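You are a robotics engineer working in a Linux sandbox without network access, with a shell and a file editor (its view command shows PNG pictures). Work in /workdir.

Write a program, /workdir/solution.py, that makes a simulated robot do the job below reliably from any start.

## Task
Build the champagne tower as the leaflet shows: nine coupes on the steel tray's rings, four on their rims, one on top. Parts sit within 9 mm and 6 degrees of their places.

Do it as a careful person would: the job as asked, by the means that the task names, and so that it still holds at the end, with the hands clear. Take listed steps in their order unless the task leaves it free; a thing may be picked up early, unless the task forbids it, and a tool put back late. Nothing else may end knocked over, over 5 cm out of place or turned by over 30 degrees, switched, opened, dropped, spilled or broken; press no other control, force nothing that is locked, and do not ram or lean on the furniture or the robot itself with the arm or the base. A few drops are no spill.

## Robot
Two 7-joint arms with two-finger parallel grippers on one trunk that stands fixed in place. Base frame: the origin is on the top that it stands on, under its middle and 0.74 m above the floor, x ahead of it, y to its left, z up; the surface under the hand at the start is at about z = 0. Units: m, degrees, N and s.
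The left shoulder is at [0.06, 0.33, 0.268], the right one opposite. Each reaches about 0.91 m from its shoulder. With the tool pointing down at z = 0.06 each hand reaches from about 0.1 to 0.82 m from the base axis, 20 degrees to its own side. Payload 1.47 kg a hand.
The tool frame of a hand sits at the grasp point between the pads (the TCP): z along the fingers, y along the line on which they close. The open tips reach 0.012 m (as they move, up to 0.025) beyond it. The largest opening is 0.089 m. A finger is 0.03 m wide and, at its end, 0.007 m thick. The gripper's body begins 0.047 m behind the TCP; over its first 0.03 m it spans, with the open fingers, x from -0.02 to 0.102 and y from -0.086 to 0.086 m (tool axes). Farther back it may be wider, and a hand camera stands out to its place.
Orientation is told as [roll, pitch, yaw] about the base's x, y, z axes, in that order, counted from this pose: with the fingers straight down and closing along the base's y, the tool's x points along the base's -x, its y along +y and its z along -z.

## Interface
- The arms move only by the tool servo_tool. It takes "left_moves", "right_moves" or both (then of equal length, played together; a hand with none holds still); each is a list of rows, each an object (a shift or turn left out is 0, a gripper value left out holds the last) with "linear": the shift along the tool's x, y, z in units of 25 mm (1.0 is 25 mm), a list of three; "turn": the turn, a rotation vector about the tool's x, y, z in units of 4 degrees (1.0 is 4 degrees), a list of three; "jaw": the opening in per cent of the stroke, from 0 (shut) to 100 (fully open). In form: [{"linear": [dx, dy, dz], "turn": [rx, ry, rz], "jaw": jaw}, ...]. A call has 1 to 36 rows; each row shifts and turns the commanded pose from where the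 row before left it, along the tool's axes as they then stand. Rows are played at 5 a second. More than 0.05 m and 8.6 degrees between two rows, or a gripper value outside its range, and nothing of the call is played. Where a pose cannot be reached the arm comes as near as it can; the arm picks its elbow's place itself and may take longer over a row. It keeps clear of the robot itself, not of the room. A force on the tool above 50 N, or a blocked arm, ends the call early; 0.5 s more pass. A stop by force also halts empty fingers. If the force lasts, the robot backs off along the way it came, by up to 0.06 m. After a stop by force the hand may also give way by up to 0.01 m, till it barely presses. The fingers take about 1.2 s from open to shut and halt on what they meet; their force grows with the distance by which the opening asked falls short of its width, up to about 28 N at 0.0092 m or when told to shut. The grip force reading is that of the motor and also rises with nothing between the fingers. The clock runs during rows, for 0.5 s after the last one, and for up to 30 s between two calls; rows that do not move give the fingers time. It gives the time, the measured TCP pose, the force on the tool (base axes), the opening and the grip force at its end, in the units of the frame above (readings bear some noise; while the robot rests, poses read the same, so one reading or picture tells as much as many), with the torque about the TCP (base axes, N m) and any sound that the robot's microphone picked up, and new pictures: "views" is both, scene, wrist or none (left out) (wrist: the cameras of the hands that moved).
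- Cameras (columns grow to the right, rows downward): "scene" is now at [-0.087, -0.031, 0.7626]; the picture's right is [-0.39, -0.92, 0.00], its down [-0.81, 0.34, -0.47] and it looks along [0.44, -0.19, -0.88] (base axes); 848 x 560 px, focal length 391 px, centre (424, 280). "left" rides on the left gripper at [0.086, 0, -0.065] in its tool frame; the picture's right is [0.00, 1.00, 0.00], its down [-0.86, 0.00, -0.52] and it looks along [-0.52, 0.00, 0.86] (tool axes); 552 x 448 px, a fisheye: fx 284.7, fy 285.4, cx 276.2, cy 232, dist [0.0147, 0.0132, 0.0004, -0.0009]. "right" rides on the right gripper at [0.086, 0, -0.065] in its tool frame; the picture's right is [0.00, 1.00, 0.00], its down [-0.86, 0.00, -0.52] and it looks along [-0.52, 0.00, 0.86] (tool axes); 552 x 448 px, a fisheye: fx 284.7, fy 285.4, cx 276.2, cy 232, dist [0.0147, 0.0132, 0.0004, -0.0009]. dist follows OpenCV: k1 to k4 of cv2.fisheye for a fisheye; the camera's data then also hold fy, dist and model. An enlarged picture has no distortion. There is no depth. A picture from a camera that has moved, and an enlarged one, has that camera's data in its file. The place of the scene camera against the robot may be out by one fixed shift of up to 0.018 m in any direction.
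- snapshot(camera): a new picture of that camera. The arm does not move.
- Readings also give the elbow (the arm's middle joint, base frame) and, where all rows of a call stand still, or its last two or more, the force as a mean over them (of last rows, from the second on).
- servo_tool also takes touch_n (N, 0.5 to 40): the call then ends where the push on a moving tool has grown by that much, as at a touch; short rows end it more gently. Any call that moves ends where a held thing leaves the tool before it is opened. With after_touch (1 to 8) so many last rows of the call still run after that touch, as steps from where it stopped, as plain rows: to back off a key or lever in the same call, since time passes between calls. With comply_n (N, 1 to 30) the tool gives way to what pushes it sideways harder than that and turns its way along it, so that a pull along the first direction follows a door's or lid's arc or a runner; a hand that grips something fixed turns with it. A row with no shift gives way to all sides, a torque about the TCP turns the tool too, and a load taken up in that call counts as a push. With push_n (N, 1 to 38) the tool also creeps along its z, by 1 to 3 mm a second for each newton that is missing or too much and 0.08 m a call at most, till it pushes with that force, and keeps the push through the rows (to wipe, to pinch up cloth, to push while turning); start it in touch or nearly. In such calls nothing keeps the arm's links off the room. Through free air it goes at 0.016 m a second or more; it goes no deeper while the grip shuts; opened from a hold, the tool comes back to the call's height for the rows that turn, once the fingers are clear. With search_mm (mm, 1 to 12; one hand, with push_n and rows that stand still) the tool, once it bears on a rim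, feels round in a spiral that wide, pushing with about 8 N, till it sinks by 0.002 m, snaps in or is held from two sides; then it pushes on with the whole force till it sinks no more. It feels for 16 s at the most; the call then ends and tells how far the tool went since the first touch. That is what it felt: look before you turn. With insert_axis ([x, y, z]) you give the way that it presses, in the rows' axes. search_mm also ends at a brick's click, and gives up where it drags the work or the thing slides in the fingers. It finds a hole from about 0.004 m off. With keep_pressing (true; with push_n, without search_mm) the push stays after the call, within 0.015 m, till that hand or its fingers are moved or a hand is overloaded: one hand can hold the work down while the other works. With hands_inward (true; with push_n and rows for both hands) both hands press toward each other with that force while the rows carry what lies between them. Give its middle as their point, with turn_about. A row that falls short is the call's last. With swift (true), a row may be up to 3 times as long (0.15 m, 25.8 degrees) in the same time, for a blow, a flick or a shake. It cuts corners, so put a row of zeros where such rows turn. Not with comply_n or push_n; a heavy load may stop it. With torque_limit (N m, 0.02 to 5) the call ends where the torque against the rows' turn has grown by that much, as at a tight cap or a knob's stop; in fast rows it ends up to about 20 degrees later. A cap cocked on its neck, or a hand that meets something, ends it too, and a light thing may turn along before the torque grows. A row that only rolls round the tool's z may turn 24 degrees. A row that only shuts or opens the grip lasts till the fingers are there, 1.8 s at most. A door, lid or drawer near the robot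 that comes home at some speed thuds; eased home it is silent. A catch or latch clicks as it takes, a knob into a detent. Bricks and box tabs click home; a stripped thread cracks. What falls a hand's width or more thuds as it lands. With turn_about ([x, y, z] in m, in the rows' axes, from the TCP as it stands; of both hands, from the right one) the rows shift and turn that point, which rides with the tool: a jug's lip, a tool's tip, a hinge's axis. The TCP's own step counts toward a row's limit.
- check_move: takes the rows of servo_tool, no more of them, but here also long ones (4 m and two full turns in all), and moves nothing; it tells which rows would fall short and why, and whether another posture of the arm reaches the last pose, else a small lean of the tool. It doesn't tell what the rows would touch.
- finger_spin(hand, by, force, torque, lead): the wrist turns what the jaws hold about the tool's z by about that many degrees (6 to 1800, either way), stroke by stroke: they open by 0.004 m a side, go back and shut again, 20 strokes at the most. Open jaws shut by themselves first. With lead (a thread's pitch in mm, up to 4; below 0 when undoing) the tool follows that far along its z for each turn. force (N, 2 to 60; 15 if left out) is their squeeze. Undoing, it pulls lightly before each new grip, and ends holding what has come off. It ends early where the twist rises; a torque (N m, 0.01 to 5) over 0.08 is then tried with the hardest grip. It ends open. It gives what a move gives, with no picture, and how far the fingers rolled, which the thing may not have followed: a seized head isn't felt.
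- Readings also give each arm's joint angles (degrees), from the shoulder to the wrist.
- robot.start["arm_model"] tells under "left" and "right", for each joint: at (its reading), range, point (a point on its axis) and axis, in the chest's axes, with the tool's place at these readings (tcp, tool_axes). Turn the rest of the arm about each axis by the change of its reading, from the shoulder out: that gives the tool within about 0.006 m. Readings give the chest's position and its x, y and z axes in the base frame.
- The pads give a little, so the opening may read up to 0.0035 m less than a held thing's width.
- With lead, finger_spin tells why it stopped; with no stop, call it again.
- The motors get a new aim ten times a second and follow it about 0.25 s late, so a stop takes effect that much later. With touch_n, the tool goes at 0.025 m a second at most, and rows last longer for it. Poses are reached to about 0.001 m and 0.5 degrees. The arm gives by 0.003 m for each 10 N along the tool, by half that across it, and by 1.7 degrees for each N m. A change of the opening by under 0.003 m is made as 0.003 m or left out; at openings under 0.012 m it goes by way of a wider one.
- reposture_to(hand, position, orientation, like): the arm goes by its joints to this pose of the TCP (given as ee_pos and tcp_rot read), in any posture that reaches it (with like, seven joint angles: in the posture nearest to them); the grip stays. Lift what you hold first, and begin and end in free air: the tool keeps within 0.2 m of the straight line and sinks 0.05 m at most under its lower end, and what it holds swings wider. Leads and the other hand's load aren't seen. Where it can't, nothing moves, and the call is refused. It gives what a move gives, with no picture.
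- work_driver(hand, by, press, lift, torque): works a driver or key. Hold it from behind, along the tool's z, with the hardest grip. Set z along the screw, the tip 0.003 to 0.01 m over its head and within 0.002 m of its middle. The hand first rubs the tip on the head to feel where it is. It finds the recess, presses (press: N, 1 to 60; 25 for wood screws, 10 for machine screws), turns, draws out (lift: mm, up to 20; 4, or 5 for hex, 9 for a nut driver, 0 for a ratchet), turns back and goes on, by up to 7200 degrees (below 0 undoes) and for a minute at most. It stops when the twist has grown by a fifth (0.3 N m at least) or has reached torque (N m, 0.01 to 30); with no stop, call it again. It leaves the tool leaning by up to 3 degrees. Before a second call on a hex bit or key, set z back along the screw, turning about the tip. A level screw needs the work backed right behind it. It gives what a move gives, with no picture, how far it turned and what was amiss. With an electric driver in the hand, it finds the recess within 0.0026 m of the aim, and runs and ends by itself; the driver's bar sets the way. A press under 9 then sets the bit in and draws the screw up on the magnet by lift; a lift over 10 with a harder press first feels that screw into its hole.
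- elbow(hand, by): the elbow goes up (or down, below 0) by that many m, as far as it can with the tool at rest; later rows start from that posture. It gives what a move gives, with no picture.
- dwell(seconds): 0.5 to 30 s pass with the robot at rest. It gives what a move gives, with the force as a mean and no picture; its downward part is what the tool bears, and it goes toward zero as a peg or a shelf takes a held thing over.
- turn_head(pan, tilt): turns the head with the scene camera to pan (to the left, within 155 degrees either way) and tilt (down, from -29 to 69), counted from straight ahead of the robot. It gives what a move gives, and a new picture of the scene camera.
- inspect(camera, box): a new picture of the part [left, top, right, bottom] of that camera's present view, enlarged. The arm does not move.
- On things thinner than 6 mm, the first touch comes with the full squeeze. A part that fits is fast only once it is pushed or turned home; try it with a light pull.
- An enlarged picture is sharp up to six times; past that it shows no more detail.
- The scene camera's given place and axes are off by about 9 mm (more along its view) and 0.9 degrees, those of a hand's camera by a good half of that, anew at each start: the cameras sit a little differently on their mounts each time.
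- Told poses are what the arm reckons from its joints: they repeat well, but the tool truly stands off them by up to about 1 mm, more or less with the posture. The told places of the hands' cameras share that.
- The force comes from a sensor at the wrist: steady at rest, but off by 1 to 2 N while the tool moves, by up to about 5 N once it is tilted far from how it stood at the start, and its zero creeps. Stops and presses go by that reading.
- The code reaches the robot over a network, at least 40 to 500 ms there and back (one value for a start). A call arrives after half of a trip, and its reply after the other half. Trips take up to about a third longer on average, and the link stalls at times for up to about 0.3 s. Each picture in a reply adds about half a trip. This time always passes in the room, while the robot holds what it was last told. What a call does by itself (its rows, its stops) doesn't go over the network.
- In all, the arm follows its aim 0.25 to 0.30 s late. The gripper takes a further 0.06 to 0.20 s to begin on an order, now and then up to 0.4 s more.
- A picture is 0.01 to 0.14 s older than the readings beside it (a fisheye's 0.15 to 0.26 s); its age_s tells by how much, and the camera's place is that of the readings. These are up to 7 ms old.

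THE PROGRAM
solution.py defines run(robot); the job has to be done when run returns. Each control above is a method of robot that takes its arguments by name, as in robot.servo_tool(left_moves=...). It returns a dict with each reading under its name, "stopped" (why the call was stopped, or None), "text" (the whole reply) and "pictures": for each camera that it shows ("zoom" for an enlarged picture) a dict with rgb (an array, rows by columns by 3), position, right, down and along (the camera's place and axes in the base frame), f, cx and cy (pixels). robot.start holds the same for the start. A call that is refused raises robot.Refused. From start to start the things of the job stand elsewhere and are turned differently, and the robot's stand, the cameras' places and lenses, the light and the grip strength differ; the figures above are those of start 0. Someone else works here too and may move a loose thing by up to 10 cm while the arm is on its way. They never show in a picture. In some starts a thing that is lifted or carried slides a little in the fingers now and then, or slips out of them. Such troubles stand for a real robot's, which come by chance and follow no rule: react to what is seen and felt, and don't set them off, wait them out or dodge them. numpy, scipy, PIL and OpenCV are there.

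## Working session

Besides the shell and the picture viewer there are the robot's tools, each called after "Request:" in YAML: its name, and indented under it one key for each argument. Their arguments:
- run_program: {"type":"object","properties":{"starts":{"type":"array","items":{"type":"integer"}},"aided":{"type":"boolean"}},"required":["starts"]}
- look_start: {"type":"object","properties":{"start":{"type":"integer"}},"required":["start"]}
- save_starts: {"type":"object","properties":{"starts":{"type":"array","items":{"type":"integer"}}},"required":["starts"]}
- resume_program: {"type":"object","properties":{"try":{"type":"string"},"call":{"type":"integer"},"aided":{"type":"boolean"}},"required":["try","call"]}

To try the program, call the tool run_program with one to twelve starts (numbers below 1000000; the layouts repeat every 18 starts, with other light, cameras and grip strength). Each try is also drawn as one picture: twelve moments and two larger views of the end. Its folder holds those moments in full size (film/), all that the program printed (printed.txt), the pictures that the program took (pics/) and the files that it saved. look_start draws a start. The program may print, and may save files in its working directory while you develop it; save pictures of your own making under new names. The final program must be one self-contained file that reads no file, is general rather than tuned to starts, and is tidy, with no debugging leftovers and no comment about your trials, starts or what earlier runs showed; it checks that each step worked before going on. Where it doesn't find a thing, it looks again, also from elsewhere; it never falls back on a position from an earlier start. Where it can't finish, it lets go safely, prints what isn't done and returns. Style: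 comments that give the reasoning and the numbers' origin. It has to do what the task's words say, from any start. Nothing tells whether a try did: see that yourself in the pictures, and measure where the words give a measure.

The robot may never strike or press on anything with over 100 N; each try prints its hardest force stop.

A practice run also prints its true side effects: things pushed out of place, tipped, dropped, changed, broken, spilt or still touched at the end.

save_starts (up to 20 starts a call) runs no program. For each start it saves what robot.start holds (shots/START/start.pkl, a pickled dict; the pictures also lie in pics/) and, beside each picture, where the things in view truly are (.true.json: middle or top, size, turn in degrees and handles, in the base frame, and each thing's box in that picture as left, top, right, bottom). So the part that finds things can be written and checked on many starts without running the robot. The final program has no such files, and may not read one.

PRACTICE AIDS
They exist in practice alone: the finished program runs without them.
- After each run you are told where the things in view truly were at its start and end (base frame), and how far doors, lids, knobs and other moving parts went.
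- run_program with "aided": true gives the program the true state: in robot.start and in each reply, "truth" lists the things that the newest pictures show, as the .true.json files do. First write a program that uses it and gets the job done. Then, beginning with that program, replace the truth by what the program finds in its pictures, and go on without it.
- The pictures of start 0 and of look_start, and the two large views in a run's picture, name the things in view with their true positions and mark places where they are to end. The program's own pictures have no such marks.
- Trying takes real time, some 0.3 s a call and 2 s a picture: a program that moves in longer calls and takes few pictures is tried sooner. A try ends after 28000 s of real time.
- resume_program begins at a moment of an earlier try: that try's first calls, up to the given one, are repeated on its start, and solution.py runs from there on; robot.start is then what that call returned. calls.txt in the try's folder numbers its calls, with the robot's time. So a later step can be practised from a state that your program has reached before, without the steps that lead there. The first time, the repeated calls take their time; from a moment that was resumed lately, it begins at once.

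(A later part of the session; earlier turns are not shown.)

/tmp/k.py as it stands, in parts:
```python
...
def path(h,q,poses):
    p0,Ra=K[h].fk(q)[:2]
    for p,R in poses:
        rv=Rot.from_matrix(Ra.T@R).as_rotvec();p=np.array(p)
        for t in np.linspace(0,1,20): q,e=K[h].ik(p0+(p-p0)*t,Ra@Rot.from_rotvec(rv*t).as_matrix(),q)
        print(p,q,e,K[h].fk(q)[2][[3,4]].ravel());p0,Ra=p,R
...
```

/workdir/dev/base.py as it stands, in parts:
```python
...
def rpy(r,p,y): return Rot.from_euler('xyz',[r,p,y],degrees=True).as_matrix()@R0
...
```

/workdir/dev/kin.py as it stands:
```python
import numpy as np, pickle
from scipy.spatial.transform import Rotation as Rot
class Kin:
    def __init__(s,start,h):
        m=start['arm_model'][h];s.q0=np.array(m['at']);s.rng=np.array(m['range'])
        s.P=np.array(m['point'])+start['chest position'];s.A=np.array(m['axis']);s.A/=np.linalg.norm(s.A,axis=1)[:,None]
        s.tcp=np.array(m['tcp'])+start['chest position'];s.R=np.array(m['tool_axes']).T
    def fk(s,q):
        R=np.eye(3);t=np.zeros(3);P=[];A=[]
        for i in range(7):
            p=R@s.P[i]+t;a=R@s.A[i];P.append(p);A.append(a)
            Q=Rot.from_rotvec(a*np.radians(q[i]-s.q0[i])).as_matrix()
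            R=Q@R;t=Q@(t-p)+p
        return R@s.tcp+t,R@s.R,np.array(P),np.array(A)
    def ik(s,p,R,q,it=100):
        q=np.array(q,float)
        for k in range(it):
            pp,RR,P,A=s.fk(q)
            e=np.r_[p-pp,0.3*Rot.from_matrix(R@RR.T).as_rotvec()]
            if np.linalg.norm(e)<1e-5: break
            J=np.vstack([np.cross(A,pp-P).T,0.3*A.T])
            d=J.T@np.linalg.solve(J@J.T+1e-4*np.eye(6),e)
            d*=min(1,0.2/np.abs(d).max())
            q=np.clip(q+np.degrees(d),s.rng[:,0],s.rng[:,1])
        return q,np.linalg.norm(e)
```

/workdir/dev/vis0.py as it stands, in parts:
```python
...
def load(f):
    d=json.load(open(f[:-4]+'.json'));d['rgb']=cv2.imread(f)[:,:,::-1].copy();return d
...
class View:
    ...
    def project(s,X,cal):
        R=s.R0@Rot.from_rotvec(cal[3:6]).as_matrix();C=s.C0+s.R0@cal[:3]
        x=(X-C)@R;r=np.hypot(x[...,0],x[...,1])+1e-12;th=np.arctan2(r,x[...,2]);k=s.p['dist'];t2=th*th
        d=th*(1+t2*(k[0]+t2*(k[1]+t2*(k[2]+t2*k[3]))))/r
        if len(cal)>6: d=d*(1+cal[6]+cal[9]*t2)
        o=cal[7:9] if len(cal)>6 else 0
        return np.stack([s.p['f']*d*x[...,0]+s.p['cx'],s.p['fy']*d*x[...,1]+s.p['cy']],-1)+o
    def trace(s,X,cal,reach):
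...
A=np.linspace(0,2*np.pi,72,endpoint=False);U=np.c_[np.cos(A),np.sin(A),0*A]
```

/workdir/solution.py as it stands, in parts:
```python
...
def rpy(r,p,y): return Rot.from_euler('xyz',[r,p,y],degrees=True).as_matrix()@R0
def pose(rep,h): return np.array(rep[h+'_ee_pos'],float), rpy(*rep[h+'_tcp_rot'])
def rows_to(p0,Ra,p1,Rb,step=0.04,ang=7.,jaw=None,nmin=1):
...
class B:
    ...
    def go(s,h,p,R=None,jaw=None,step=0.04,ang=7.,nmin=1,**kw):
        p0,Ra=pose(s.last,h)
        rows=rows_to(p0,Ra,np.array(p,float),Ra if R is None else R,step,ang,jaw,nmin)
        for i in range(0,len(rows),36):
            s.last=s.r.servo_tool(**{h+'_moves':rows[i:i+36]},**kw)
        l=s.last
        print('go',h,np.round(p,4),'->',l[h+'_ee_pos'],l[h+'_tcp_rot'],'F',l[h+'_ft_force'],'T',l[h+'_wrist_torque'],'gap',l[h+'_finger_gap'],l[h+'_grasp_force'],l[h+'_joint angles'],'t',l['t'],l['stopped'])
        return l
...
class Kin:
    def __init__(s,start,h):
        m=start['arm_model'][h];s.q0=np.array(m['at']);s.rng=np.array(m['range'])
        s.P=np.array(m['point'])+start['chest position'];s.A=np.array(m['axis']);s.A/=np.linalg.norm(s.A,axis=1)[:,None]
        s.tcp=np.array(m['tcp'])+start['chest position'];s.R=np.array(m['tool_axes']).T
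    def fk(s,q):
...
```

View /tmp/b.png

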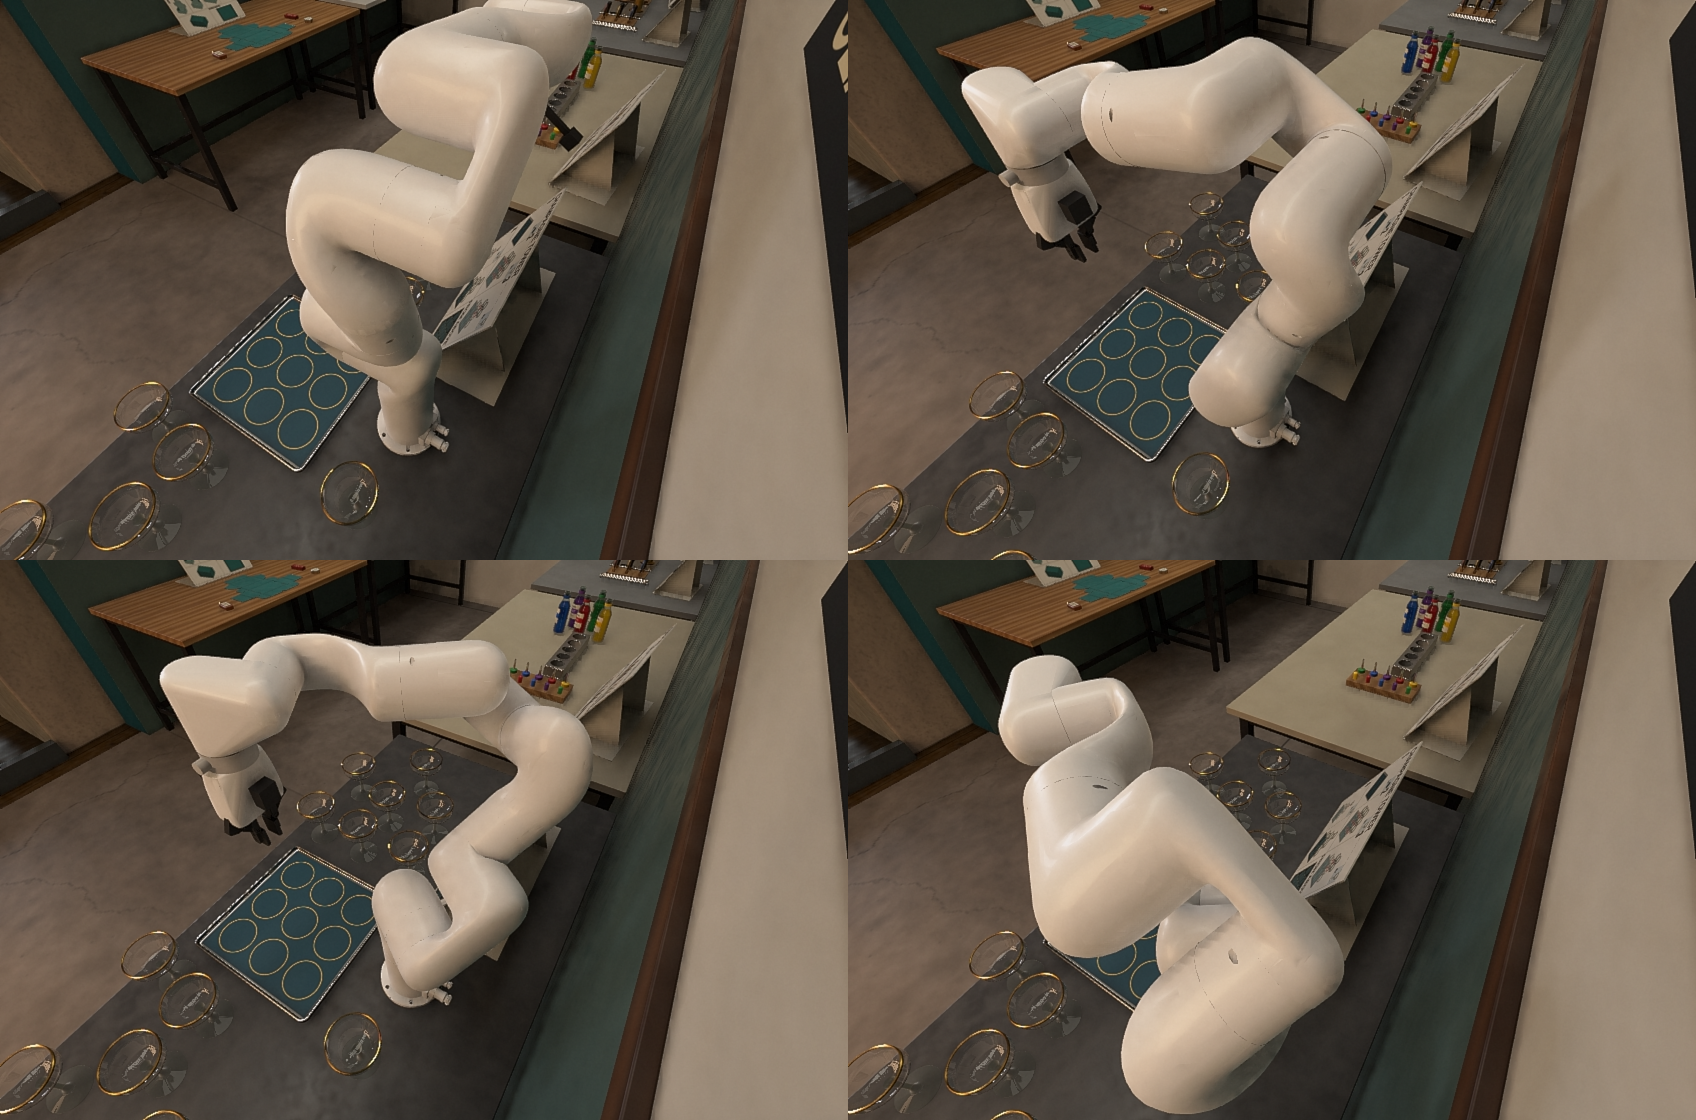

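```bash
cd /workdir; cat > /tmp/o.py <<'E'
import sys;sys.path.insert(0,'dev')
from kin import *;from vis0 import load;import cv2
st=pickle.load(open('shots/0/start.pkl','rb'));K=Kin(st,'right')
def frames(q):
    R=np.eye(3);t=np.zeros(3);F=[(R,t)]
    for i in range(7):
        p=R@K.P[i]+t;a=R@K.A[i];Q=Rot.from_rotvec(a*np.radians(q[i]-K.q0[i])).as_matrix();R=Q@R;t=Q@(t-p)+p;F.append((R,t))
    return F
F0=frames(np.zeros(7));S=np.array([.06,-.33,.268])
SP=[(0,0,0,-.22,.05),(0,0,0,-.14,.05),(1,0,0,-.09,.05),(1,0,.085,0,.05),(1,0,.06,-.05,.045),
(2,0,0,0,.05),(2,0,0,.07,.05),(2,0,0,.14,.05),(2,0,0,.2,.055),
(3,0,0,.24,.05),(3,.02,-.08,.25,.04),(3,.0525,-.08,.293,.05),
(4,.0525,0,.293,.05),(4,.035,0,.37,.05),(4,.035,0,.44,.045),(5,-.025,0,.5,.05),(5,-.025,-.05,.57,.04),(5,-.025,-.06,.635,.045),(6,-.025,0,.635,.045),(6,-.101,0,.635,.045),(6,-.101,0,.7,.045),(7,-.101,0,.79,.055)]
SP=eval(open('/tmp/sp.txt').read()) if len(sys.argv)>1 else SP
ims=[]
for n,q in((4,[-87,-15,-1,111,0,84,92]),(19,[0.3, -23.2, -0.1, 127.8, -0.2, 75.3, 0.3]),(25,[55.9,-52.1,-38.8,139,-29.4,86.7,31.4]),(29,[-55.6,-52.2,38.2,139.3,29.7,86.7,-31.9])):
    p=load(f'runs/007_start0/pics/{n:03d}_scene.png');im=p['rgb'][:,:,::-1].copy();F=frames(q)
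    for k,(l,x,y,z,r) in enumerate(SP):
        X=F0[l][0].T@(S+[x,y,z]-F0[l][1]);X=F[l][0]@X+F[l][1]
        c=(X-p['position'])@np.array([p['right'],p['down'],p['along']]).T
        u=c/np.linalg.norm(c);a=np.cross(u,[0,1,0]);a/=np.linalg.norm(a);b=np.cross(u,a);t=np.linspace(0,6.29,30)[:,None]
        C=c+r*(np.cos(t)*a+np.sin(t)*b);uv=(C[:,:2]/C[:,2:]*p['f']+[p['cx'],p['cy']]).astype(np.int32)
        col=[(255,255,255),(0,0,255),(0,255,0),(255,0,0),(0,255,255),(255,0,255),(255,255,0),(0,128,255)][l]
        cv2.polylines(im,[uv],True,col,1);cv2.putText(im,str(k),tuple(int(v) for v in uv.mean(0)),0,.4,col)
    ims.append(im[:,100:700])
cv2.imwrite('/tmp/b.png',np.vstack([np.hstack(ims[:2]),np.hstack(ims[2:])]))
E
python3 /tmp/o.py
```

```text
(no output)
```

View /tmp/b.png

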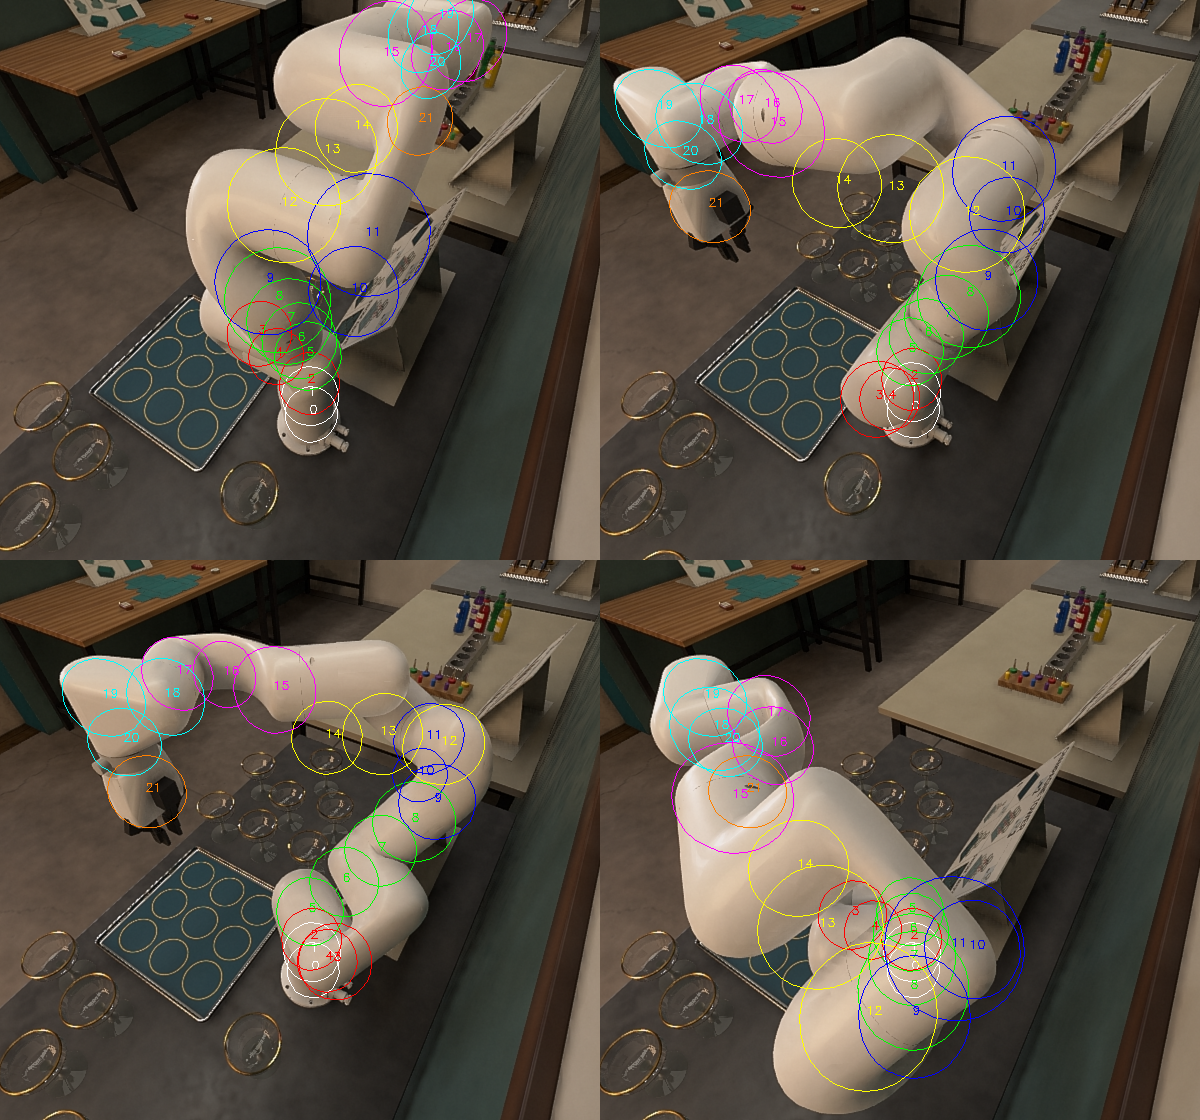

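```bash
cd /workdir; cat > /tmp/sp.txt <<'E'
[(0,0,0,-.22,.05),(0,0,0,-.14,.05),(1,0,0,-.07,.05),(1,0,0,0,.05),
(2,0,.085,0,.05),(2,0,.08,.1,.05),(2,0,0,.125,.05),(2,0,0,.19,.05),
(3,0,0,.24,.05),(3,.0525,.015,.293,.05),
(4,.0525,-.07,.293,.045),(4,-.025,-.07,.40,.045),(4,-.025,0,.41,.05),(5,-.025,0,.5,.05),(5,-.025,-.055,.635,.045),(6,-.025,0,.635,.045),(6,-.101,0,.62,.045),(6,-.101,0,.7,.045),(7,-.101,0,.79,.055)]
E
python3 /tmp/o.py 1
```

```text
(no output)
```

View /tmp/b.png

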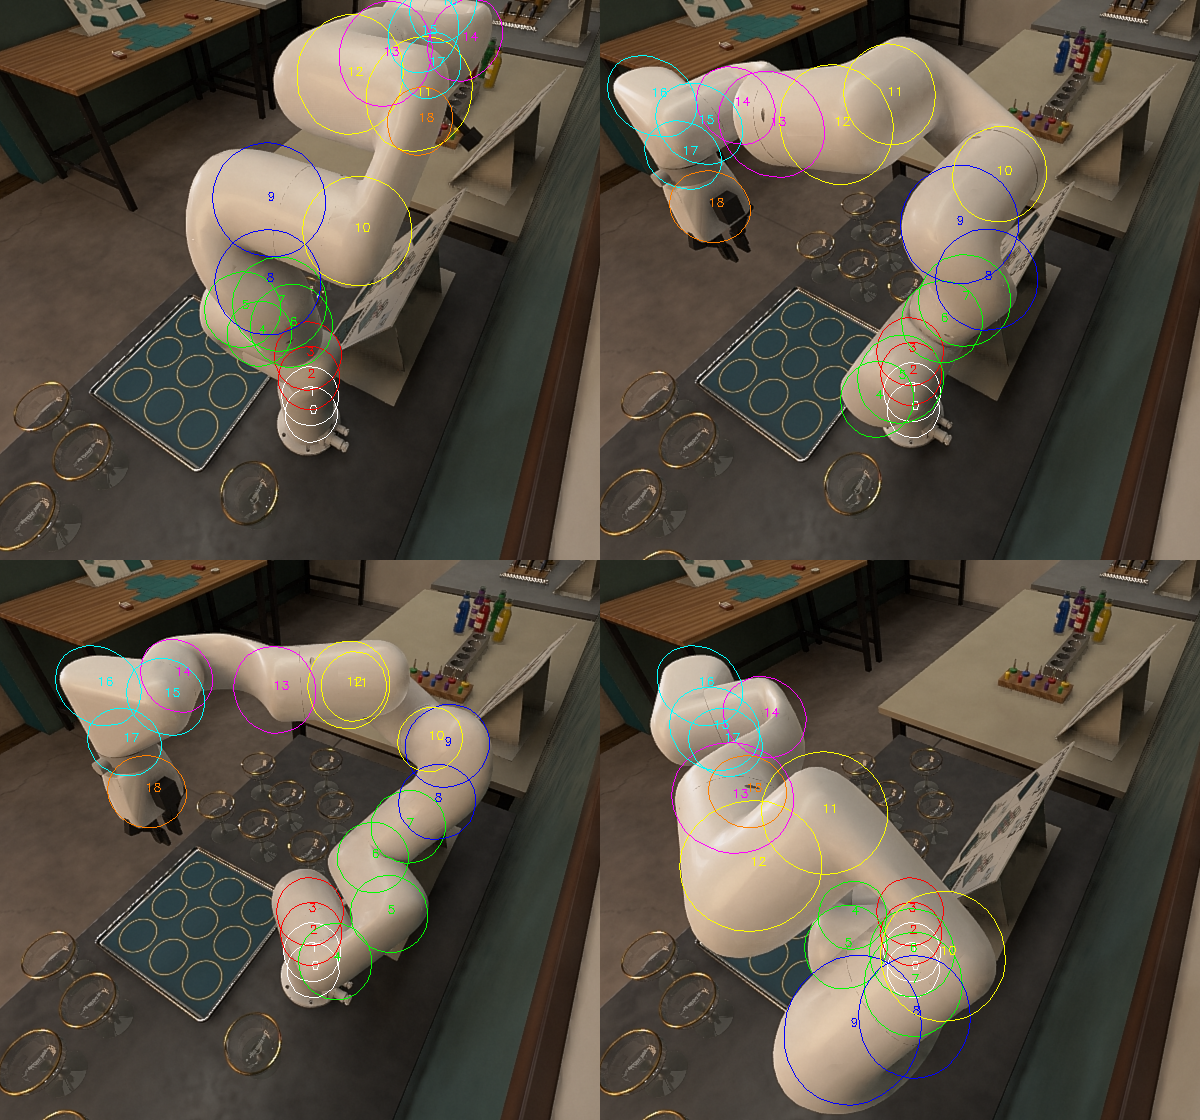

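```bash
cd /workdir; cat > /tmp/sp.txt <<'E'
[(0,0,0,-.22,.05),(0,0,0,-.14,.05),(1,0,0,-.07,.05),(1,0,0,0,.05),
(2,0,.085,0,.05),(2,0,.08,.1,.05),(2,0,0,.125,.05),(2,0,0,.19,.05),
(3,0,.02,.24,.05),(3,.0525,.035,.293,.05),
(4,.0525,-.07,.293,.045),(4,-.025,-.07,.39,.045),(4,-.025,0,.395,.05),(5,-.025,0,.5,.05),(5,-.025,-.055,.635,.045),(6,-.025,0,.635,.045),(6,-.101,0,.62,.045),(6,-.101,0,.7,.045),(7,-.101,0,.79,.055)]
E
sed -n '1,9p' /tmp/o.py > /tmp/o2.py; cat >> /tmp/o2.py <<'E'
from base import *
SP=eval(open('/tmp/sp.txt').read())
def minx(q):
    F=frames(q);X=np.array([F[l][0]@(F0[l][0].T@(S+[x,y,z]-F0[l][1]))+F[l][1] for l,x,y,z,r in SP]);r=np.array(SP)[:,4]
    k=np.argmin(X[:,0]-r);return k,round(X[k,0]-r[k],3),X[k].round(3)
for q in ([21.3,-49,-10,146.8,-7.5,82,25],[-38.9,-52.5,39.6,150,31,76,80],[-14.8,-45.6,15.2,144,11,80,-5],[5,-41,52,132,32,78,15],[56,-52,-39,139,-29,87,31],[-51,-47,28,138,20,85,57],[6.2,-39.7,-3.8,152.5,-2.4,67,-96]): print(q,minx(q))
q=np.array([5,-41,52,132,32,78,15.])
for r,az in((.35,71.5),(.335,73.5),(.32,76)):
    q,e=K.ik(np.array([.06+r*np.cos(np.radians(az)),-.33+r*np.sin(np.radians(az)),.26]),rpy(0,0,-158),q);print(q.round(),minx(q))
E
python3 /tmp/o2.py
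cat > /tmp/c.py <<'E'
import sys;sys.path.insert(0,'dev')
from vis0 import *
np.set_printoptions(precision=5,suppress=True,linewidth=150)
cs=np.array([t['centre'][:2] for t in json.load(open('shots/0/pics/000_scene.true.json'))['things'] if 'coupe' in t['name']])
for hand,ns in (('right',(8,9,11,12,14,15)),('left',(0,2,4))):
 V=[View(load(f'runs/006_start0/pics/{n:03d}_{hand}.png')) for n in ns]
 for nc,nu in ((6,0),(6,1),(10,1)):
  x=np.r_[.335,-.3,0,.002,.093,.0387,.043,.1087,cs.ravel(),np.zeros(nc+6*len(V))]
  def circ(x):
    c,s=np.cos(x[2]),np.sin(x[2])
    L=[np.r_[x[0]+x[4]*(c*i-s*j),x[1]+x[4]*(s*i+c*j),x[3]]+x[5]*U for i in(-1,0,1) for j in(-1,0,1)]
    return np.array(L+[np.r_[p,x[7]]+x[6]*U for p in x[8:36].reshape(-1,2)])
  def cal(x,k):
    c=x[36:36+nc].copy();c[:6]+=nu*x[36+nc+6*k:42+nc+6*k];return c
  for reach in (9,6,3,2):
    X=circ(x);obs=[]
    for j,v in enumerate(V):
        o=[(k*72+i,p,n) for k in range(len(X)) for i,p,n,w in [v.trace(X[k],cal(x,j),reach)] if len(i)>35 and (np.hypot(*(X[k].mean(0)-v.C0)[:2])<.35)]
        obs.append([np.concatenate(z) for z in zip(*o)])
    def res(x):
        X=circ(x).reshape(-1,3)
        return np.concatenate([((v.project(X[i],cal(x,j))-p)*n).sum(1) for j,(v,(i,p,n)) in enumerate(zip(V,obs))]+[(x[8:36]-cs.ravel())*10,[(x[7]-.1087)*1e3],x[36+nc:]*np.tile([1e3]*3+[300]*3,len(V))])
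    r=least_squares(res,x,loss='soft_l1',f_scale=max(.4,reach/5),x_scale=1e-3,max_nfev=12);x=r.x
  print(hand,x[:8],x[36:36+nc],np.median(abs(r.fun)));print(((x[8:36].reshape(-1,2)-cs)*1e3).round(1).T)
  if nu and nc==6: print((x[36+nc:].reshape(-1,6)*1e3).round(1))
E
python3 /tmp/c.py
```

```text
[21.3, -49, -10, 146.8, -7.5, 82, 25] (np.int64(9), np.float64(-0.17), array([-0.12 , -0.373,  0.504]))
[-38.9, -52.5, 39.6, 150, 31, 76, 80] (np.int64(10), np.float64(-0.138), array([-0.093, -0.233,  0.514]))
[-14.8, -45.6, 15.2, 144, 11, 80, -5] (np.int64(8), np.float64(-0.155), array([-0.105, -0.267,  0.432]))
[5, -41, 52, 132, 32, 78, 15] (np.int64(9), np.float64(-0.183), array([-0.133, -0.284,  0.492]))
[56, -52, -39, 139, -29, 87, 31] (np.int64(8), np.float64(-0.104), array([-0.054, -0.472,  0.426]))
[-51, -47, 28, 138, 20, 85, 57] (np.int64(10), np.float64(-0.115), array([-0.07 , -0.229,  0.526]))
[6.2, -39.7, -3.8, 152.5, -2.4, 67, -96] (np.int64(8), np.float64(-0.144), array([-0.094, -0.327,  0.453]))
[  6. -44.  51. 133.  33.  80.  19.] (np.int64(9), np.float64(-0.194), array([-0.144, -0.288,  0.483]))
[  9. -47.  49. 135.  34.  82.  19.] (np.int64(9), np.float64(-0.207), array([-0.157, -0.3  ,  0.473]))
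[ 12. -51.  47. 137.  35.  84.  20.] (np.int64(9), np.float64(-0.219), array([-0.169, -0.315,  0.46 ]))
right [ 0.33457 -0.29973 -0.00198  0.0032   0.09217  0.03831  0.04293  0.10868] [ 0.00226  0.00068 -0.00512  0.00459 -0.00707 -0.00161] 0.10857811718639435
[[ 1.1  0.9  0.3  0.7  0.   0.2 -0.2 -0.7 -0.4 -0.7 -0.7 -1.3 -0.7 -1.2]
 [-0.1  0.9  0.7  0.8  0.7  0.3 -0.2  0.3  1.5  1.1  1.   0.7  0.6  0.7]]
right [ 0.3349  -0.29921 -0.00091  0.00343  0.09218  0.03832  0.04295  0.1087 ] [ 0.00203  0.00033 -0.00543  0.00407 -0.00681 -0.00222] 0.08874200770105684
[[ 1.3  1.   0.4  0.8  0.1  0.2 -0.1 -0.  -0.1 -0.4 -0.2 -0.6 -0.2 -0.7]
 [ 0.3  1.3  1.1  0.8  0.9  0.9  0.4 -0.   1.   0.9  1.   0.8  0.7  0.9]]
[[ 0.2  0.  -0.1  0.6  0.4 -1.3]
 [-0.5  0.1  0.2 -1.9  0.7 -0.3]
 [ 0.1  0.3 -0.2  1.2 -0.7 -0.5]
 [-0.2 -0.  -0.1  0.4  1.5  0.2]
 [ 0.  -0.3 -0.2 -0.4 -0.5  0.8]
 [ 0.3 -0.1  0.5 -0.4 -1.1  1.2]]
right [ 0.33486 -0.29922 -0.00057  0.00339  0.09215  0.03831  0.04292  0.1087 ] [ 0.00182  0.00054 -0.00584  0.00313 -0.00915 -0.00258  0.00136 -0.83799  0.4205   0.00044] 0.08867812726997767
[[ 1.4  1.   0.3  0.6  0.3  0.1 -0.2  0.   0.1 -0.3 -0.2 -0.5 -0.1 -0.8]
 [ 0.   1.2  1.   0.7  0.8  0.8  0.3  0.2  1.1  1.   1.1  0.9  0.8  1. ]]
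left [ 0.3347  -0.29878  0.00011  0.0039   0.09166  0.0381   0.04276  0.10869] [ 0.0037  -0.00342 -0.00025 -0.0035  -0.0003   0.00253] 0.0742318756119237
[[ 0.7  0.7  0.  -0.5  0.  -0.1 -0.9  0.   0.   0.   0.   0.   0.   0. ]
 [-1.   0.4  0.3 -0.4  0.5  0.2  0.2  0.   0.   0.   0.   0.   0.   0. ]]
left [ 0.33558 -0.29948  0.00139  0.00411  0.09174  0.03814  0.04281  0.1087 ] [ 0.00356 -0.00333 -0.00064 -0.00352  0.00137  0.00151] 0.07224543386182931
[[ 0.6  0.8  0.2 -0.3  0.5  0.3 -0.2  0.   0.   0.   0.   0.   0.   0. ]
 [-1.5 -0.2 -0.  -0.3 -0.4 -0.2 -0.1  0.   0.   0.   0.   0.   0.   0. ]]
[[ 0.   0.1 -0.2 -1.9 -1.4 -0.3]
 [-0.1 -0.1  0.1  0.5  0.4 -0.1]
 [ 0.1 -0.   0.   0.7  0.7  0.4]]
left [ 0.33538 -0.29986  0.00161  0.00362  0.09183  0.03816  0.04279  0.1087 ] [ 0.0035  -0.00325 -0.00179 -0.00471  0.0028   0.00166  0.00419  0.22621  0.37192 -0.00167] 0.06842700881539909
[[ 0.5  0.8  0.1 -0.4  0.7  0.2 -0.3  0.   0.   0.   0.   0.   0.   0. ]
 [-2.1 -0.5 -0.2 -0.6 -0.7 -0.3 -0.3  0.   0.   0.   0.   0.   0.   0. ]]
```

```bash
cd /workdir; cat > dev/core.py <<'E'
"""Builds the champagne tower: nine coupes on the tray's rings, four on their rims, one on top.

The bowl (88 mm) is as wide as the open jaws, so a coupe is pinched at its rim from above, one
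finger inside and one outside. Everything is located by the hand cameras, from the gold bands of
the coupes and the gold rings of the tray: a circle of known size gives its place in space from
a single picture. The coupe in the hand is measured the same way, so a slide in the fingers is
seen and made up for. Each round of the main loop moves one coupe and then looks at the result;
whatever is found missing or out of place becomes the work of a later round.

Lengths are in m, angles in radians, places in the base frame unless a comment says otherwise.
"""
from dataclasses import dataclass
from itertools import permutations, product

import cv2
import numpy as np
from scipy.ndimage import map_coordinates, maximum_filter
from scipy.optimize import least_squares
from scipy.spatial.transform import Rotation

# The coupe and the tray, as measured in pictures from several sides.
HEIGHT, RADIUS = 0.111, 0.044
BAND_RADIUS, BAND_HEIGHT = 0.0429, 0.1087   # middle line of the gold band, above the sole
RING_RADIUS, PITCH = 0.0383, 0.092          # the pitch leaves 4 mm between two bowls
MAT, TRAY_HALF = 0.0035, 0.155              # height of the tray's floor; half of its width
# The leaflet's tiers as (tier, x, y), in pitches from the tray's middle.
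PLACES = [(tier, x - (2 - tier) / 2, y - (2 - tier) / 2)
          for tier in range(3) for x in range(3 - tier) for y in range(3 - tier)]
IN_PLACE = 0.004        # well inside the 9 mm allowed, and no more than the gap to a neighbour

# The pinch. The bowl's wall is upright for its top 17 mm and the shut tips reach 25 mm past the
# TCP, so a TCP 9 mm above the rim takes all of that wall but stays off the slope below it.
TIPS = 0.025
PINCH_HEIGHT = HEIGHT + 0.009
PINCH_RADIUS = 0.041    # flat pads on a round wall meet 3 mm inside of its outer face
OPEN = 22               # per cent: 20 mm, which leaves 7 mm on either side of the wall
HELD_GAP = (0.002, 0.012)   # the opening reads about 5.5 mm on a rim, and 0 on nothing
# Corners of the open outer finger, as (outward, sideways) from the TCP.
FINGER = np.array([[0.010, -0.015], [0.010, 0.015], [0.017, -0.015], [0.017, 0.015],
                   [0.023, -0.010], [0.023, 0.010], [0.023, 0.0]])

# Balls that cover the right arm stretched straight up, as (link, x, y, z, radius) from the
# shoulder, drawn over pictures of the arm; the left arm is its mirror image.
ARM_BALLS = np.array([
    [0, 0, 0, -0.22, 0.05], [0, 0, 0, -0.14, 0.05], [1, 0, 0, -0.07, 0.05], [1, 0, 0, 0, 0.05],
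    [2, 0, 0.085, 0, 0.05], [2, 0, 0.08, 0.1, 0.05], [2, 0, 0, 0.125, 0.05],
    [2, 0, 0, 0.19, 0.05], [3, 0, 0.02, 0.24, 0.05], [3, 0.053, 0.035, 0.293, 0.05],
    [4, 0.053, -0.07, 0.293, 0.045], [4, -0.025, -0.07, 0.39, 0.045], [4, -0.025, 0, 0.395, 0.05],
    [5, -0.025, 0, 0.5, 0.05], [5, -0.025, -0.055, 0.635, 0.045], [6, -0.025, 0, 0.635, 0.045],
    [6, -0.101, 0, 0.62, 0.045], [6, -0.101, 0, 0.7, 0.045]])
COLUMN, LIMBS = slice(0, 7), slice(7, 17)   # the balls at the shoulder; those that swing wide
# Balls round the hand, as (x, y, z, radius) in the tool frame: flange, body, camera, plug.
HAND_BALLS = np.array([[0, 0, -0.14, 0.05], [0, 0.025, -0.08, 0.04], [0, -0.025, -0.08, 0.04],
                       [0.09, 0, -0.072, 0.025], [-0.045, 0, -0.1, 0.025]])
HEAD_POST = np.array([[-0.19 * z, 0, z, 0.06] for z in np.arange(0.03, 0.8, 0.05)])
WALL_X = -0.19          # the bench's back edge; a folded arm's elbow can reach the wall behind it
LEAFLET_TOP = 0.265     # the tallest loose thing but for the tower: the limbs stay above it
AMPLE, SCANT = 0.04, 0.012  # room that is sought, and the least taken (the balls are good to 1 cm)
HEADROOM = 0.03         # under the tips or a carried foot: allows for a slide in the fingers
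HUB = 0.45              # from this far out of the shoulder the elbow is free to swing either way
LOOK_HEIGHT, SURVEY_HEIGHT = 0.26, 0.34

UP = np.array([0.0, 0.0, 1.0])
SPOKES = np.exp(2j * np.pi * np.arange(72) / 72)


class Setback(Exception):
    """A step did not work; the round is given up and the next one starts from a fresh look."""


def rotation(vector):
    return cv2.Rodrigues(np.asarray(vector, float))[0]


def rotation_vector(matrix):
    return Rotation.from_matrix(matrix).as_rotvec()


def wrapped(angle):
    return (angle + np.pi) % (2 * np.pi) - np.pi


def unit(angle):
    return np.array([np.cos(angle), np.sin(angle)])


def apart(a, b):
    """The distance between two points as seen from above."""
    return float(np.hypot(a[0] - b[0], a[1] - b[1]))


def fingers_down(heading):
    """The tool's axes with the fingers straight down and the camera on the side of heading."""
    c, s = unit(heading)
    return np.array([[c, s, 0], [s, -c, 0], [0, 0, -1]])


def righting(axis):
    """The least rotation that makes axis point up."""
    normal = np.cross(axis, UP)
    return rotation(normal / np.sinc(np.arccos(min(axis[2], 1.0)) / np.pi))


def circle(centre, axis, radius):
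    return centre + radius * np.c_[SPOKES.real, SPOKES.imag] @ righting(axis)[:2]


def ball_gap(these, those):
    """The least gap between two sets of balls, each given as rows of (x, y, z, radius)."""
    distance = np.linalg.norm(these[:, None, :3] - those[None, :, :3], axis=2)
    return (distance - these[:, 3:] - those[:, 3]).min()


# ---------------------------------------------------------------------------------- seeing

class View:
    """A picture of a hand camera, with the means to find gold circles in it."""

    def __init__(self, picture, tool, mount):
        self.lens, self.tool = picture, tool
        axes = np.array([picture["right"], picture["down"], picture["along"]], float).T
        self.told = np.array(picture["position"], float), Rotation.from_matrix(axes).as_matrix()
        self.remount(mount)
        # Gold lacks blue. A log ratio ignores shading, and the top-hat removes colour cast and
        # broad tints such as the floor's; it is wider than the band at its nearest (15 px).
        rgb = cv2.GaussianBlur(np.asarray(picture["rgb"], np.float32), (0, 0), 0.6)
        warmth = np.log((0.6 * rgb[..., 0] + 0.4 * rgb[..., 1] + 25) / (rgb[..., 2] + 25))
        disc = cv2.getStructuringElement(cv2.MORPH_ELLIPSE, (23, 23))
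        self.gold = cv2.morphologyEx(warmth, cv2.MORPH_TOPHAT, disc)

    def remount(self, mount):
        """Corrects the camera's told pose by a shift and a turn in its own axes."""
        position, axes = self.told
        self.position, self.axes = position + axes @ mount[:3], axes @ rotation(mount[3:])

    def project(self, points):
        ray = (points - self.position) @ self.axes
        off_axis = np.hypot(ray[..., 0], ray[..., 1]) + 1e-12
        angle = np.arctan2(off_axis, ray[..., 2])
        scale = angle * np.polyval([*self.lens["dist"][::-1], 1], angle ** 2) / off_axis
        return (ray[..., :2] * scale[..., None] * [self.lens["f"], self.lens["fy"]]
                + [self.lens["cx"], self.lens["cy"]])

    def sees(self, points):
        """Which points lie in the picture and are not hidden by the hand itself."""
        pixels, size = self.project(points), np.array(self.gold.shape[::-1])
        framed = ((pixels > 5) & (pixels < size - 6)).all(-1)
        framed &= np.linalg.norm(pixels - size / 2, axis=-1) < 0.53 * size[0]   # dark corners
        eye, far = ((p - self.tool[0]) @ self.tool[1] for p in (self.position, points))
        # Where the ray crosses the plane of the fingers' near edges, 15 mm from the TCP.
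        share = (eye[0] - 0.015) / np.maximum(eye[0] - far[..., 0], 1e-6)
        y, z = (eye[k] + share * (far[..., k] - eye[k]) for k in (1, 2))
        hidden = (z < TIPS) & (abs(y) < 0.023) | (z < -0.022) & (abs(y) < 0.06) | (z < -0.04)
        return framed & ~(hidden & (share < 1))

    def sample(self, pixels):
        return map_coordinates(self.gold, [pixels[..., 1], pixels[..., 0]], order=1)

    def trace(self, points, reach):
        """Seeks the middle of a gold line within reach px to either side of a closed curve."""
        pixels = self.project(points)
        along = np.roll(pixels, -1, 0) - np.roll(pixels, 1, 0)
        normals = along[:, ::-1] * [-1, 1] / np.linalg.norm(along, axis=1)[:, None]
        offsets = np.arange(-reach - 10, reach + 10.1, 0.5)
        profile = self.sample(pixels[:, None] + offsets[:, None] * normals[:, None])
        nearness = np.where(abs(offsets) <= reach, 1 - 0.3 * (offsets / reach) ** 2, 0)
        peak = np.argmax(profile * nearness, axis=1)[:, None]
        height = np.take_along_axis(profile, peak, 1)
        # The line is the run of samples above half the peak; clipping evens out its highlights.
        run = np.cumsum(profile < height / 2, axis=1)
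        weight = np.clip(profile - height / 2, 0, height / 5)
        weight *= run == np.take_along_axis(run, peak, 1)
        middle = weight @ offsets / (weight.sum(1) + 1e-9)
        found = (height[:, 0] > 0.18) & self.sees(points)   # gold gives 0.4 to 1, grain under 0.1
        return found, (pixels + middle[:, None] * normals)[found], normals[found]

    def fit(self, centre, axis, radius, play, lean):
        """Fits a circle from a close guess, whose height is good to play and its axis to lean.

        Returns its centre and axis, or None unless most of what should show of it does."""
        def shape(x):
            return centre + x[:3], rotation([x[3], x[4], 0]) @ axis

        def misses(x):
            pixels = self.project(circle(*shape(x), radius)[found])
            return np.r_[((pixels - marks) * normals).sum(1), x[2] / play, x[3:] / lean]

        x = np.zeros(5)
        for reach in (6, 4, 2.5):
            found, marks, normals = self.trace(circle(*shape(x), radius), reach)
            if found.sum() < 24:    # a third of the circle
                return None
            x = least_squares(misses, x, loss="cauchy", f_scale=reach / 5, max_nfev=8,
                              x_scale=[0.001, 0.001, 0.001, 0.02, 0.02]).x
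        agreeing = (abs(misses(x)[:-3]) < 1).sum()
        showing = self.sees(circle(*shape(x), radius)).sum()
        return shape(x) if agreeing >= max(24, 0.6 * showing) else None

    def find(self, height, radius, play=0.001):
        """The centres of the level gold circles of this radius that lie at about this height."""
        cell = 0.002
        reach = min(0.42, 1.6 * (self.position[2] - height))    # flatter views fit badly
        if reach < 2 * radius:
            return []
        steps = np.arange(-reach, reach, cell)
        grid = np.stack(np.broadcast_arrays(self.position[0] + steps[:, None],
                                            self.position[1] + steps, height), -1)
        seen = self.sees(grid).astype(np.float32)
        gold = np.minimum(self.sample(self.project(grid)) / 0.35, 1) * seen
        span = np.arange(-25, 26) * cell
        hoop = np.maximum(0, 1 - abs(np.hypot(span[:, None], span) - radius) / cell)
        gold, seen = (cv2.filter2D(layer, -1, hoop / hoop.sum(), borderType=cv2.BORDER_CONSTANT)
                      for layer in (gold, seen))
        score = gold / np.maximum(seen, 0.5)
        centres = []
        for guess in grid[(score > 0.45) & (score == maximum_filter(score, 21))]:
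            fitted = self.fit(guess, UP, radius, play, 0.005)
            # Circles of another tier can look alike, but their size puts them cm off this plane.
            if fitted and abs(fitted[0][2] - height) < 0.007 + play and fitted[1][2] > 0.98:
                if all(apart(fitted[0], other) > 0.03 for other in centres):
                    centres.append(fitted[0])
        return centres

    def find_held(self, last):
        """The held coupe's band as (centre, axis) in the tool frame, or None; last is a guess."""
        origin, axes = self.tool
        side = np.sign(last[0][1])
        # It may have slid along the pads or swung about the pinch: all such poses are scored.
        pinch = np.array([0, 0, PINCH_HEIGHT - BAND_HEIGHT])
        hoop = circle(np.array([0, side * PINCH_RADIUS, 0]), UP, BAND_RADIUS)[::2]
        turns = Rotation.from_rotvec(np.radians(list(product(
            range(-12, 13, 3), range(-30, 31, 3), [0])))).as_matrix()
        shifts = pinch + np.array(list(product(np.arange(-0.009, 0.01, 0.003), [0],
                                               np.arange(-0.003, 0.016, 0.002))))
        hoops = (hoop @ turns.transpose(0, 2, 1))[:, None] + shifts[None, :, None]
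        score = np.minimum(self.sample(self.project(origin + hoops @ axes.T)), 0.8).mean(-1)
        turn, shift = np.unravel_index(np.argmax(score), score.shape)
        for centre, axis in ((hoops[turn, shift].mean(0), -turns[turn][:, 2]), last):
            fitted = self.fit(origin + axes @ centre, axes @ axis, BAND_RADIUS, 0.01, 0.2)
            if fitted:
                return (fitted[0] - origin) @ axes, fitted[1] @ axes
        return None


def calibrate(views):
    """Finds how a camera truly sits on its mount (told to some 5 mm and half a degree).

    With the right correction every band and ring lies at its known height, and at one and the
    same place in all views; as the hand turns between them, that fixes all six numbers."""
    def misses(mount):
        for view in views:
            view.remount(mount)
        points = np.array([view.position + view.axes @ ray for view, ray, _ in sightings])
        same = twins / twins.sum(1, keepdims=True)
        return np.r_[(points - same @ points)[:, :2].ravel() / 0.001,
                     (points[:, 2] - heights) / 0.001, mount[:3] / 0.02, mount[3:] / 0.03]

    mount = np.zeros(6)
    for play in (0.02, 0.01):   # the second pass is free of the first one's tilt
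        sightings = [(view, (centre - view.position) @ view.axes, centre)
                     for view in views
                     for height, radius in ((BAND_HEIGHT, BAND_RADIUS), (MAT, RING_RADIUS))
                     for centre in view.find(height, radius, play)
                     if apart(centre, view.position) < 0.3]
        if len(sightings) < 8:
            return None
        centres = np.array([centre for _, _, centre in sightings])
        heights = np.where(centres[:, 2] > BAND_HEIGHT / 2, BAND_HEIGHT, MAT)
        twins = np.linalg.norm(centres[:, None] - centres, axis=2) < 2 * play
        if (twins.sum(1) > 1).sum() < 6:
            return None
        mount = least_squares(misses, mount, loss="cauchy", x_scale=0.001).x
    return mount if np.median(abs(misses(mount))) < 1.5 else None


def fit_tray(rings):
    """The tray's middle and its x direction, as complex numbers, from seven or more rings."""
    points = np.array([complex(*ring[:2]) for ring in rings])
    grid = PITCH * np.array([complex(x, y) for tier, x, y in PLACES if tier == 0])
    for middle, other in permutations(points, 2):
        step = other - middle
        if abs(abs(step) - PITCH) > 0.004 or abs(np.angle(step)) > 0.8:
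            continue
        node, point = np.nonzero(abs(middle + grid[:, None] * step / abs(step) - points) < 0.006)
        if len(set(node)) >= 7:     # a grid that is one ring off would match six at most
            model, seen = grid[node], points[point]
            turn = np.vdot(model - model.mean(), seen - seen.mean())
            return seen.mean() - model.mean() * turn / abs(turn), turn / abs(turn)
    return None


# ---------------------------------------------------------------------------------- moving

class Arm:
    """One arm: its readings, a model of its links, and its moves.

    Poses are planned as stances about the shoulder: (distance, bearing, height, twist, tilt x,
    tilt y), where twist is the camera's side counted from straight outward. A line between two
    stances curves round the shoulder and never winds the wrist through its stop at 175 degrees.
    A way is a list of legs, and a leg an array of stances."""

    def __init__(self, robot, name):
        self.robot, self.name = robot, name
        self.side = 1 if name == "left" else -1
        self.mount = None       # the camera's correction, once it is known
        self.grip = None        # the held coupe's band, (centre, axis) in the tool frame
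        model, chest = robot.start["arm_model"][name], np.array(robot.start["chest position"])
        self.model_joints, self.limits = np.radians(model["at"]), np.radians(model["range"])
        self.pivots, self.hinges = chest + model["point"], np.array(model["axis"], float)
        self.model_tool = chest + model["tcp"], np.array(model["tool_axes"], float).T
        self.shoulder = self.pivots[0]
        self.links = ARM_BALLS[:, 0].astype(int)
        turns, shifts = (part[self.links] for part in self.frames(np.zeros(7)))
        centres = self.shoulder + ARM_BALLS[:, 1:4] * [1, -self.side, 1]
        self.centres = np.einsum("nji,nj->ni", turns, centres - shifts)
        self.read(robot.start)

    def read(self, reply):
        self.reply = reply
        self.position = np.array(reply[self.name + "_ee_pos"], float)
        turn = Rotation.from_euler("xyz", reply[self.name + "_tcp_rot"], degrees=True)
        self.axes = turn.as_matrix() @ fingers_down(np.pi)
        self.joints = np.radians(reply[self.name + "_joint angles"])
        self.lift_force = reply[self.name + "_ft_force"][2]
        self.gap = reply[self.name + "_finger_gap"]
        self.stance = self.stance_of(self.position, self.axes)

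    def stance_of(self, position, axes):
        x, y = position[:2] - self.shoulder[:2]
        level = righting(-axes[:, 2])
        camera = level @ axes[:, 0]
        bearing = np.arctan2(y, x)
        twist = wrapped(np.arctan2(camera[1], camera[0]) - bearing)
        return np.r_[np.hypot(x, y), bearing, position[2], twist, -rotation_vector(level)[:2]]

    def pose_of(self, stance):
        distance, bearing, height, twist, *tilt = stance
        return (np.r_[self.shoulder[:2] + distance * unit(bearing), height],
                rotation([*tilt, 0]) @ fingers_down(bearing + twist))

    def frames(self, joints):
        """How each link has turned and shifted from where the arm's model has it."""
        turns, shifts = [np.eye(3)], [np.zeros(3)]
        for pivot, hinge, angle in zip(self.pivots, self.hinges, joints - self.model_joints):
            turn = turns[-1] @ rotation(hinge * angle)
            shifts.append(shifts[-1] + (turns[-1] - turn) @ pivot)
            turns.append(turn)
        return np.array(turns), np.array(shifts)

    def tool_at(self, joints):
        """The tool's position and axes, and the Jacobian."""
        turns, shifts = self.frames(joints)
        position = turns[7] @ self.model_tool[0] + shifts[7]
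        pivots = np.einsum("nij,nj->ni", turns[:7], self.pivots) + shifts[:7]
        hinges = np.einsum("nij,nj->ni", turns[:7], self.hinges)
        jacobian = np.vstack([np.cross(hinges, position - pivots).T, hinges.T])
        return position, turns[7] @ self.model_tool[1], jacobian

    def track(self, joints, stance):
        """Foresees the joints at a nearby stance: the servo takes the least joint motion."""
        position, axes = self.pose_of(stance)
        for _ in range(2):
            at, turned, jacobian = self.tool_at(joints)
            error = np.r_[position - at, cv2.Rodrigues(axes @ turned.T)[0].ravel()]
            joints = joints + jacobian.T @ np.linalg.solve(
                jacobian @ jacobian.T + 1e-6 * np.eye(6), error)
        return joints

    def swings(self, joints, stance, sense):
        """Postures that follow one another as the elbow swings to one side, the tool at rest."""
        direction = sense * np.array([1.0, 0, -1, 0, 0, 0, 0])
        for _ in range(16):
            free = np.linalg.svd(self.tool_at(joints)[2])[2][6]
            direction = free * np.sign(free @ direction)
            joints = self.track(joints + 0.25 * direction, stance)
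            yield joints

    def balls(self, joints):
        """Balls round the arm and round the hand, and the tool's pose."""
        turns, shifts = self.frames(joints)
        arm = np.einsum("nij,nj->ni", turns[self.links], self.centres) + shifts[self.links]
        position, axes = turns[7] @ self.model_tool[0] + shifts[7], turns[7] @ self.model_tool[1]
        return (np.c_[arm, ARM_BALLS[:, 4]],
                np.c_[position + HAND_BALLS[:, :3] @ axes.T, HAND_BALLS[:, 3]], position, axes)

    def paces(self, leg, step, eased=False):
        """Stances along a leg, at most step and 7.5 degrees apart (a row may turn 8.6)."""
        change = np.diff(leg, axis=0)
        length = np.linalg.norm([change[:, 0], change[:, 1] * leg[1:, 0], change[:, 2]], axis=0)
        turn = np.linalg.norm([change[:, 1] + change[:, 3], change[:, 4], change[:, 5]], axis=0)
        cost = np.r_[0, np.cumsum(np.maximum(length / step, turn / np.radians(7.5)) + 1e-9)]
        pace = np.ones(int(np.ceil(cost[-1])))
        if eased and cost[-1] > 1:  # gentle starts and stops spare the pinch and keep corners true
            pace = np.r_[0.3, 0.7, pace[2:], 0.7, 0.3]
        marks = np.cumsum(pace) / pace.sum() * cost[-1]
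        return np.array([np.interp(marks, cost, column) for column in leg.T]).T

    def play(self, rows, look=False, touch=None):
        """Plays rows and lets the arm settle; a picture lags the readings by up to 0.26 s."""
        rows = rows + [{}] * (3 if look else 2)
        for first in range(0, len(rows), 36):
            options = {self.name + "_moves": rows[first:first + 36]}
            if touch:
                options["touch_n"] = touch
            if look and first + 36 >= len(rows):
                options["views"] = "wrist"
            self.read(self.robot.servo_tool(**options))
            if self.reply["stopped"]:
                raise Setback(self.reply["stopped"])

    def follow(self, way, step=0.04, jaw=None, **options):
        rows, position, axes = [], self.position, self.axes
        for leg in way:
            for stance in self.paces(leg, step, eased=True):
                to, turned = self.pose_of(stance)
                rows.append({"linear": ((to - position) @ axes / 0.025).tolist(),
                             "turn": (np.degrees(rotation_vector(axes.T @ turned)) / 4).tolist()})
                position, axes = to, turned
        if jaw is not None:
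            rows[0]["jaw"] = jaw
        self.play(rows, **options)
        if np.linalg.norm(self.position - position) > 0.008:
            raise Setback(f"the {self.name} hand fell short of its aim")

    def go(self, stance, **options):
        self.follow([np.array([self.stance, stance])], **options)

    def rise(self, by, **options):
        self.go(self.stance + [0, 0, by, 0, 0, 0], **options)

    def swing_to(self, joints):
        self.read(self.robot.reposture_to(
            hand=self.name, position=self.position.tolist(),
            orientation=list(self.reply[self.name + "_tcp_rot"]),
            like=np.degrees(joints).tolist()))
        if self.reply["stopped"] or abs(self.joints - joints).max() > np.radians(15):
            raise Setback(f"the {self.name} elbow did not swing as asked")

    def view(self):
        """The picture that came with the last move, or else a new one."""
        picture = (self.reply["pictures"].get(self.name)
                   or self.robot.snapshot(camera=self.name)["pictures"][self.name])
        mount = np.zeros(6) if self.mount is None else self.mount
        return View(picture, (self.position, self.axes), mount)

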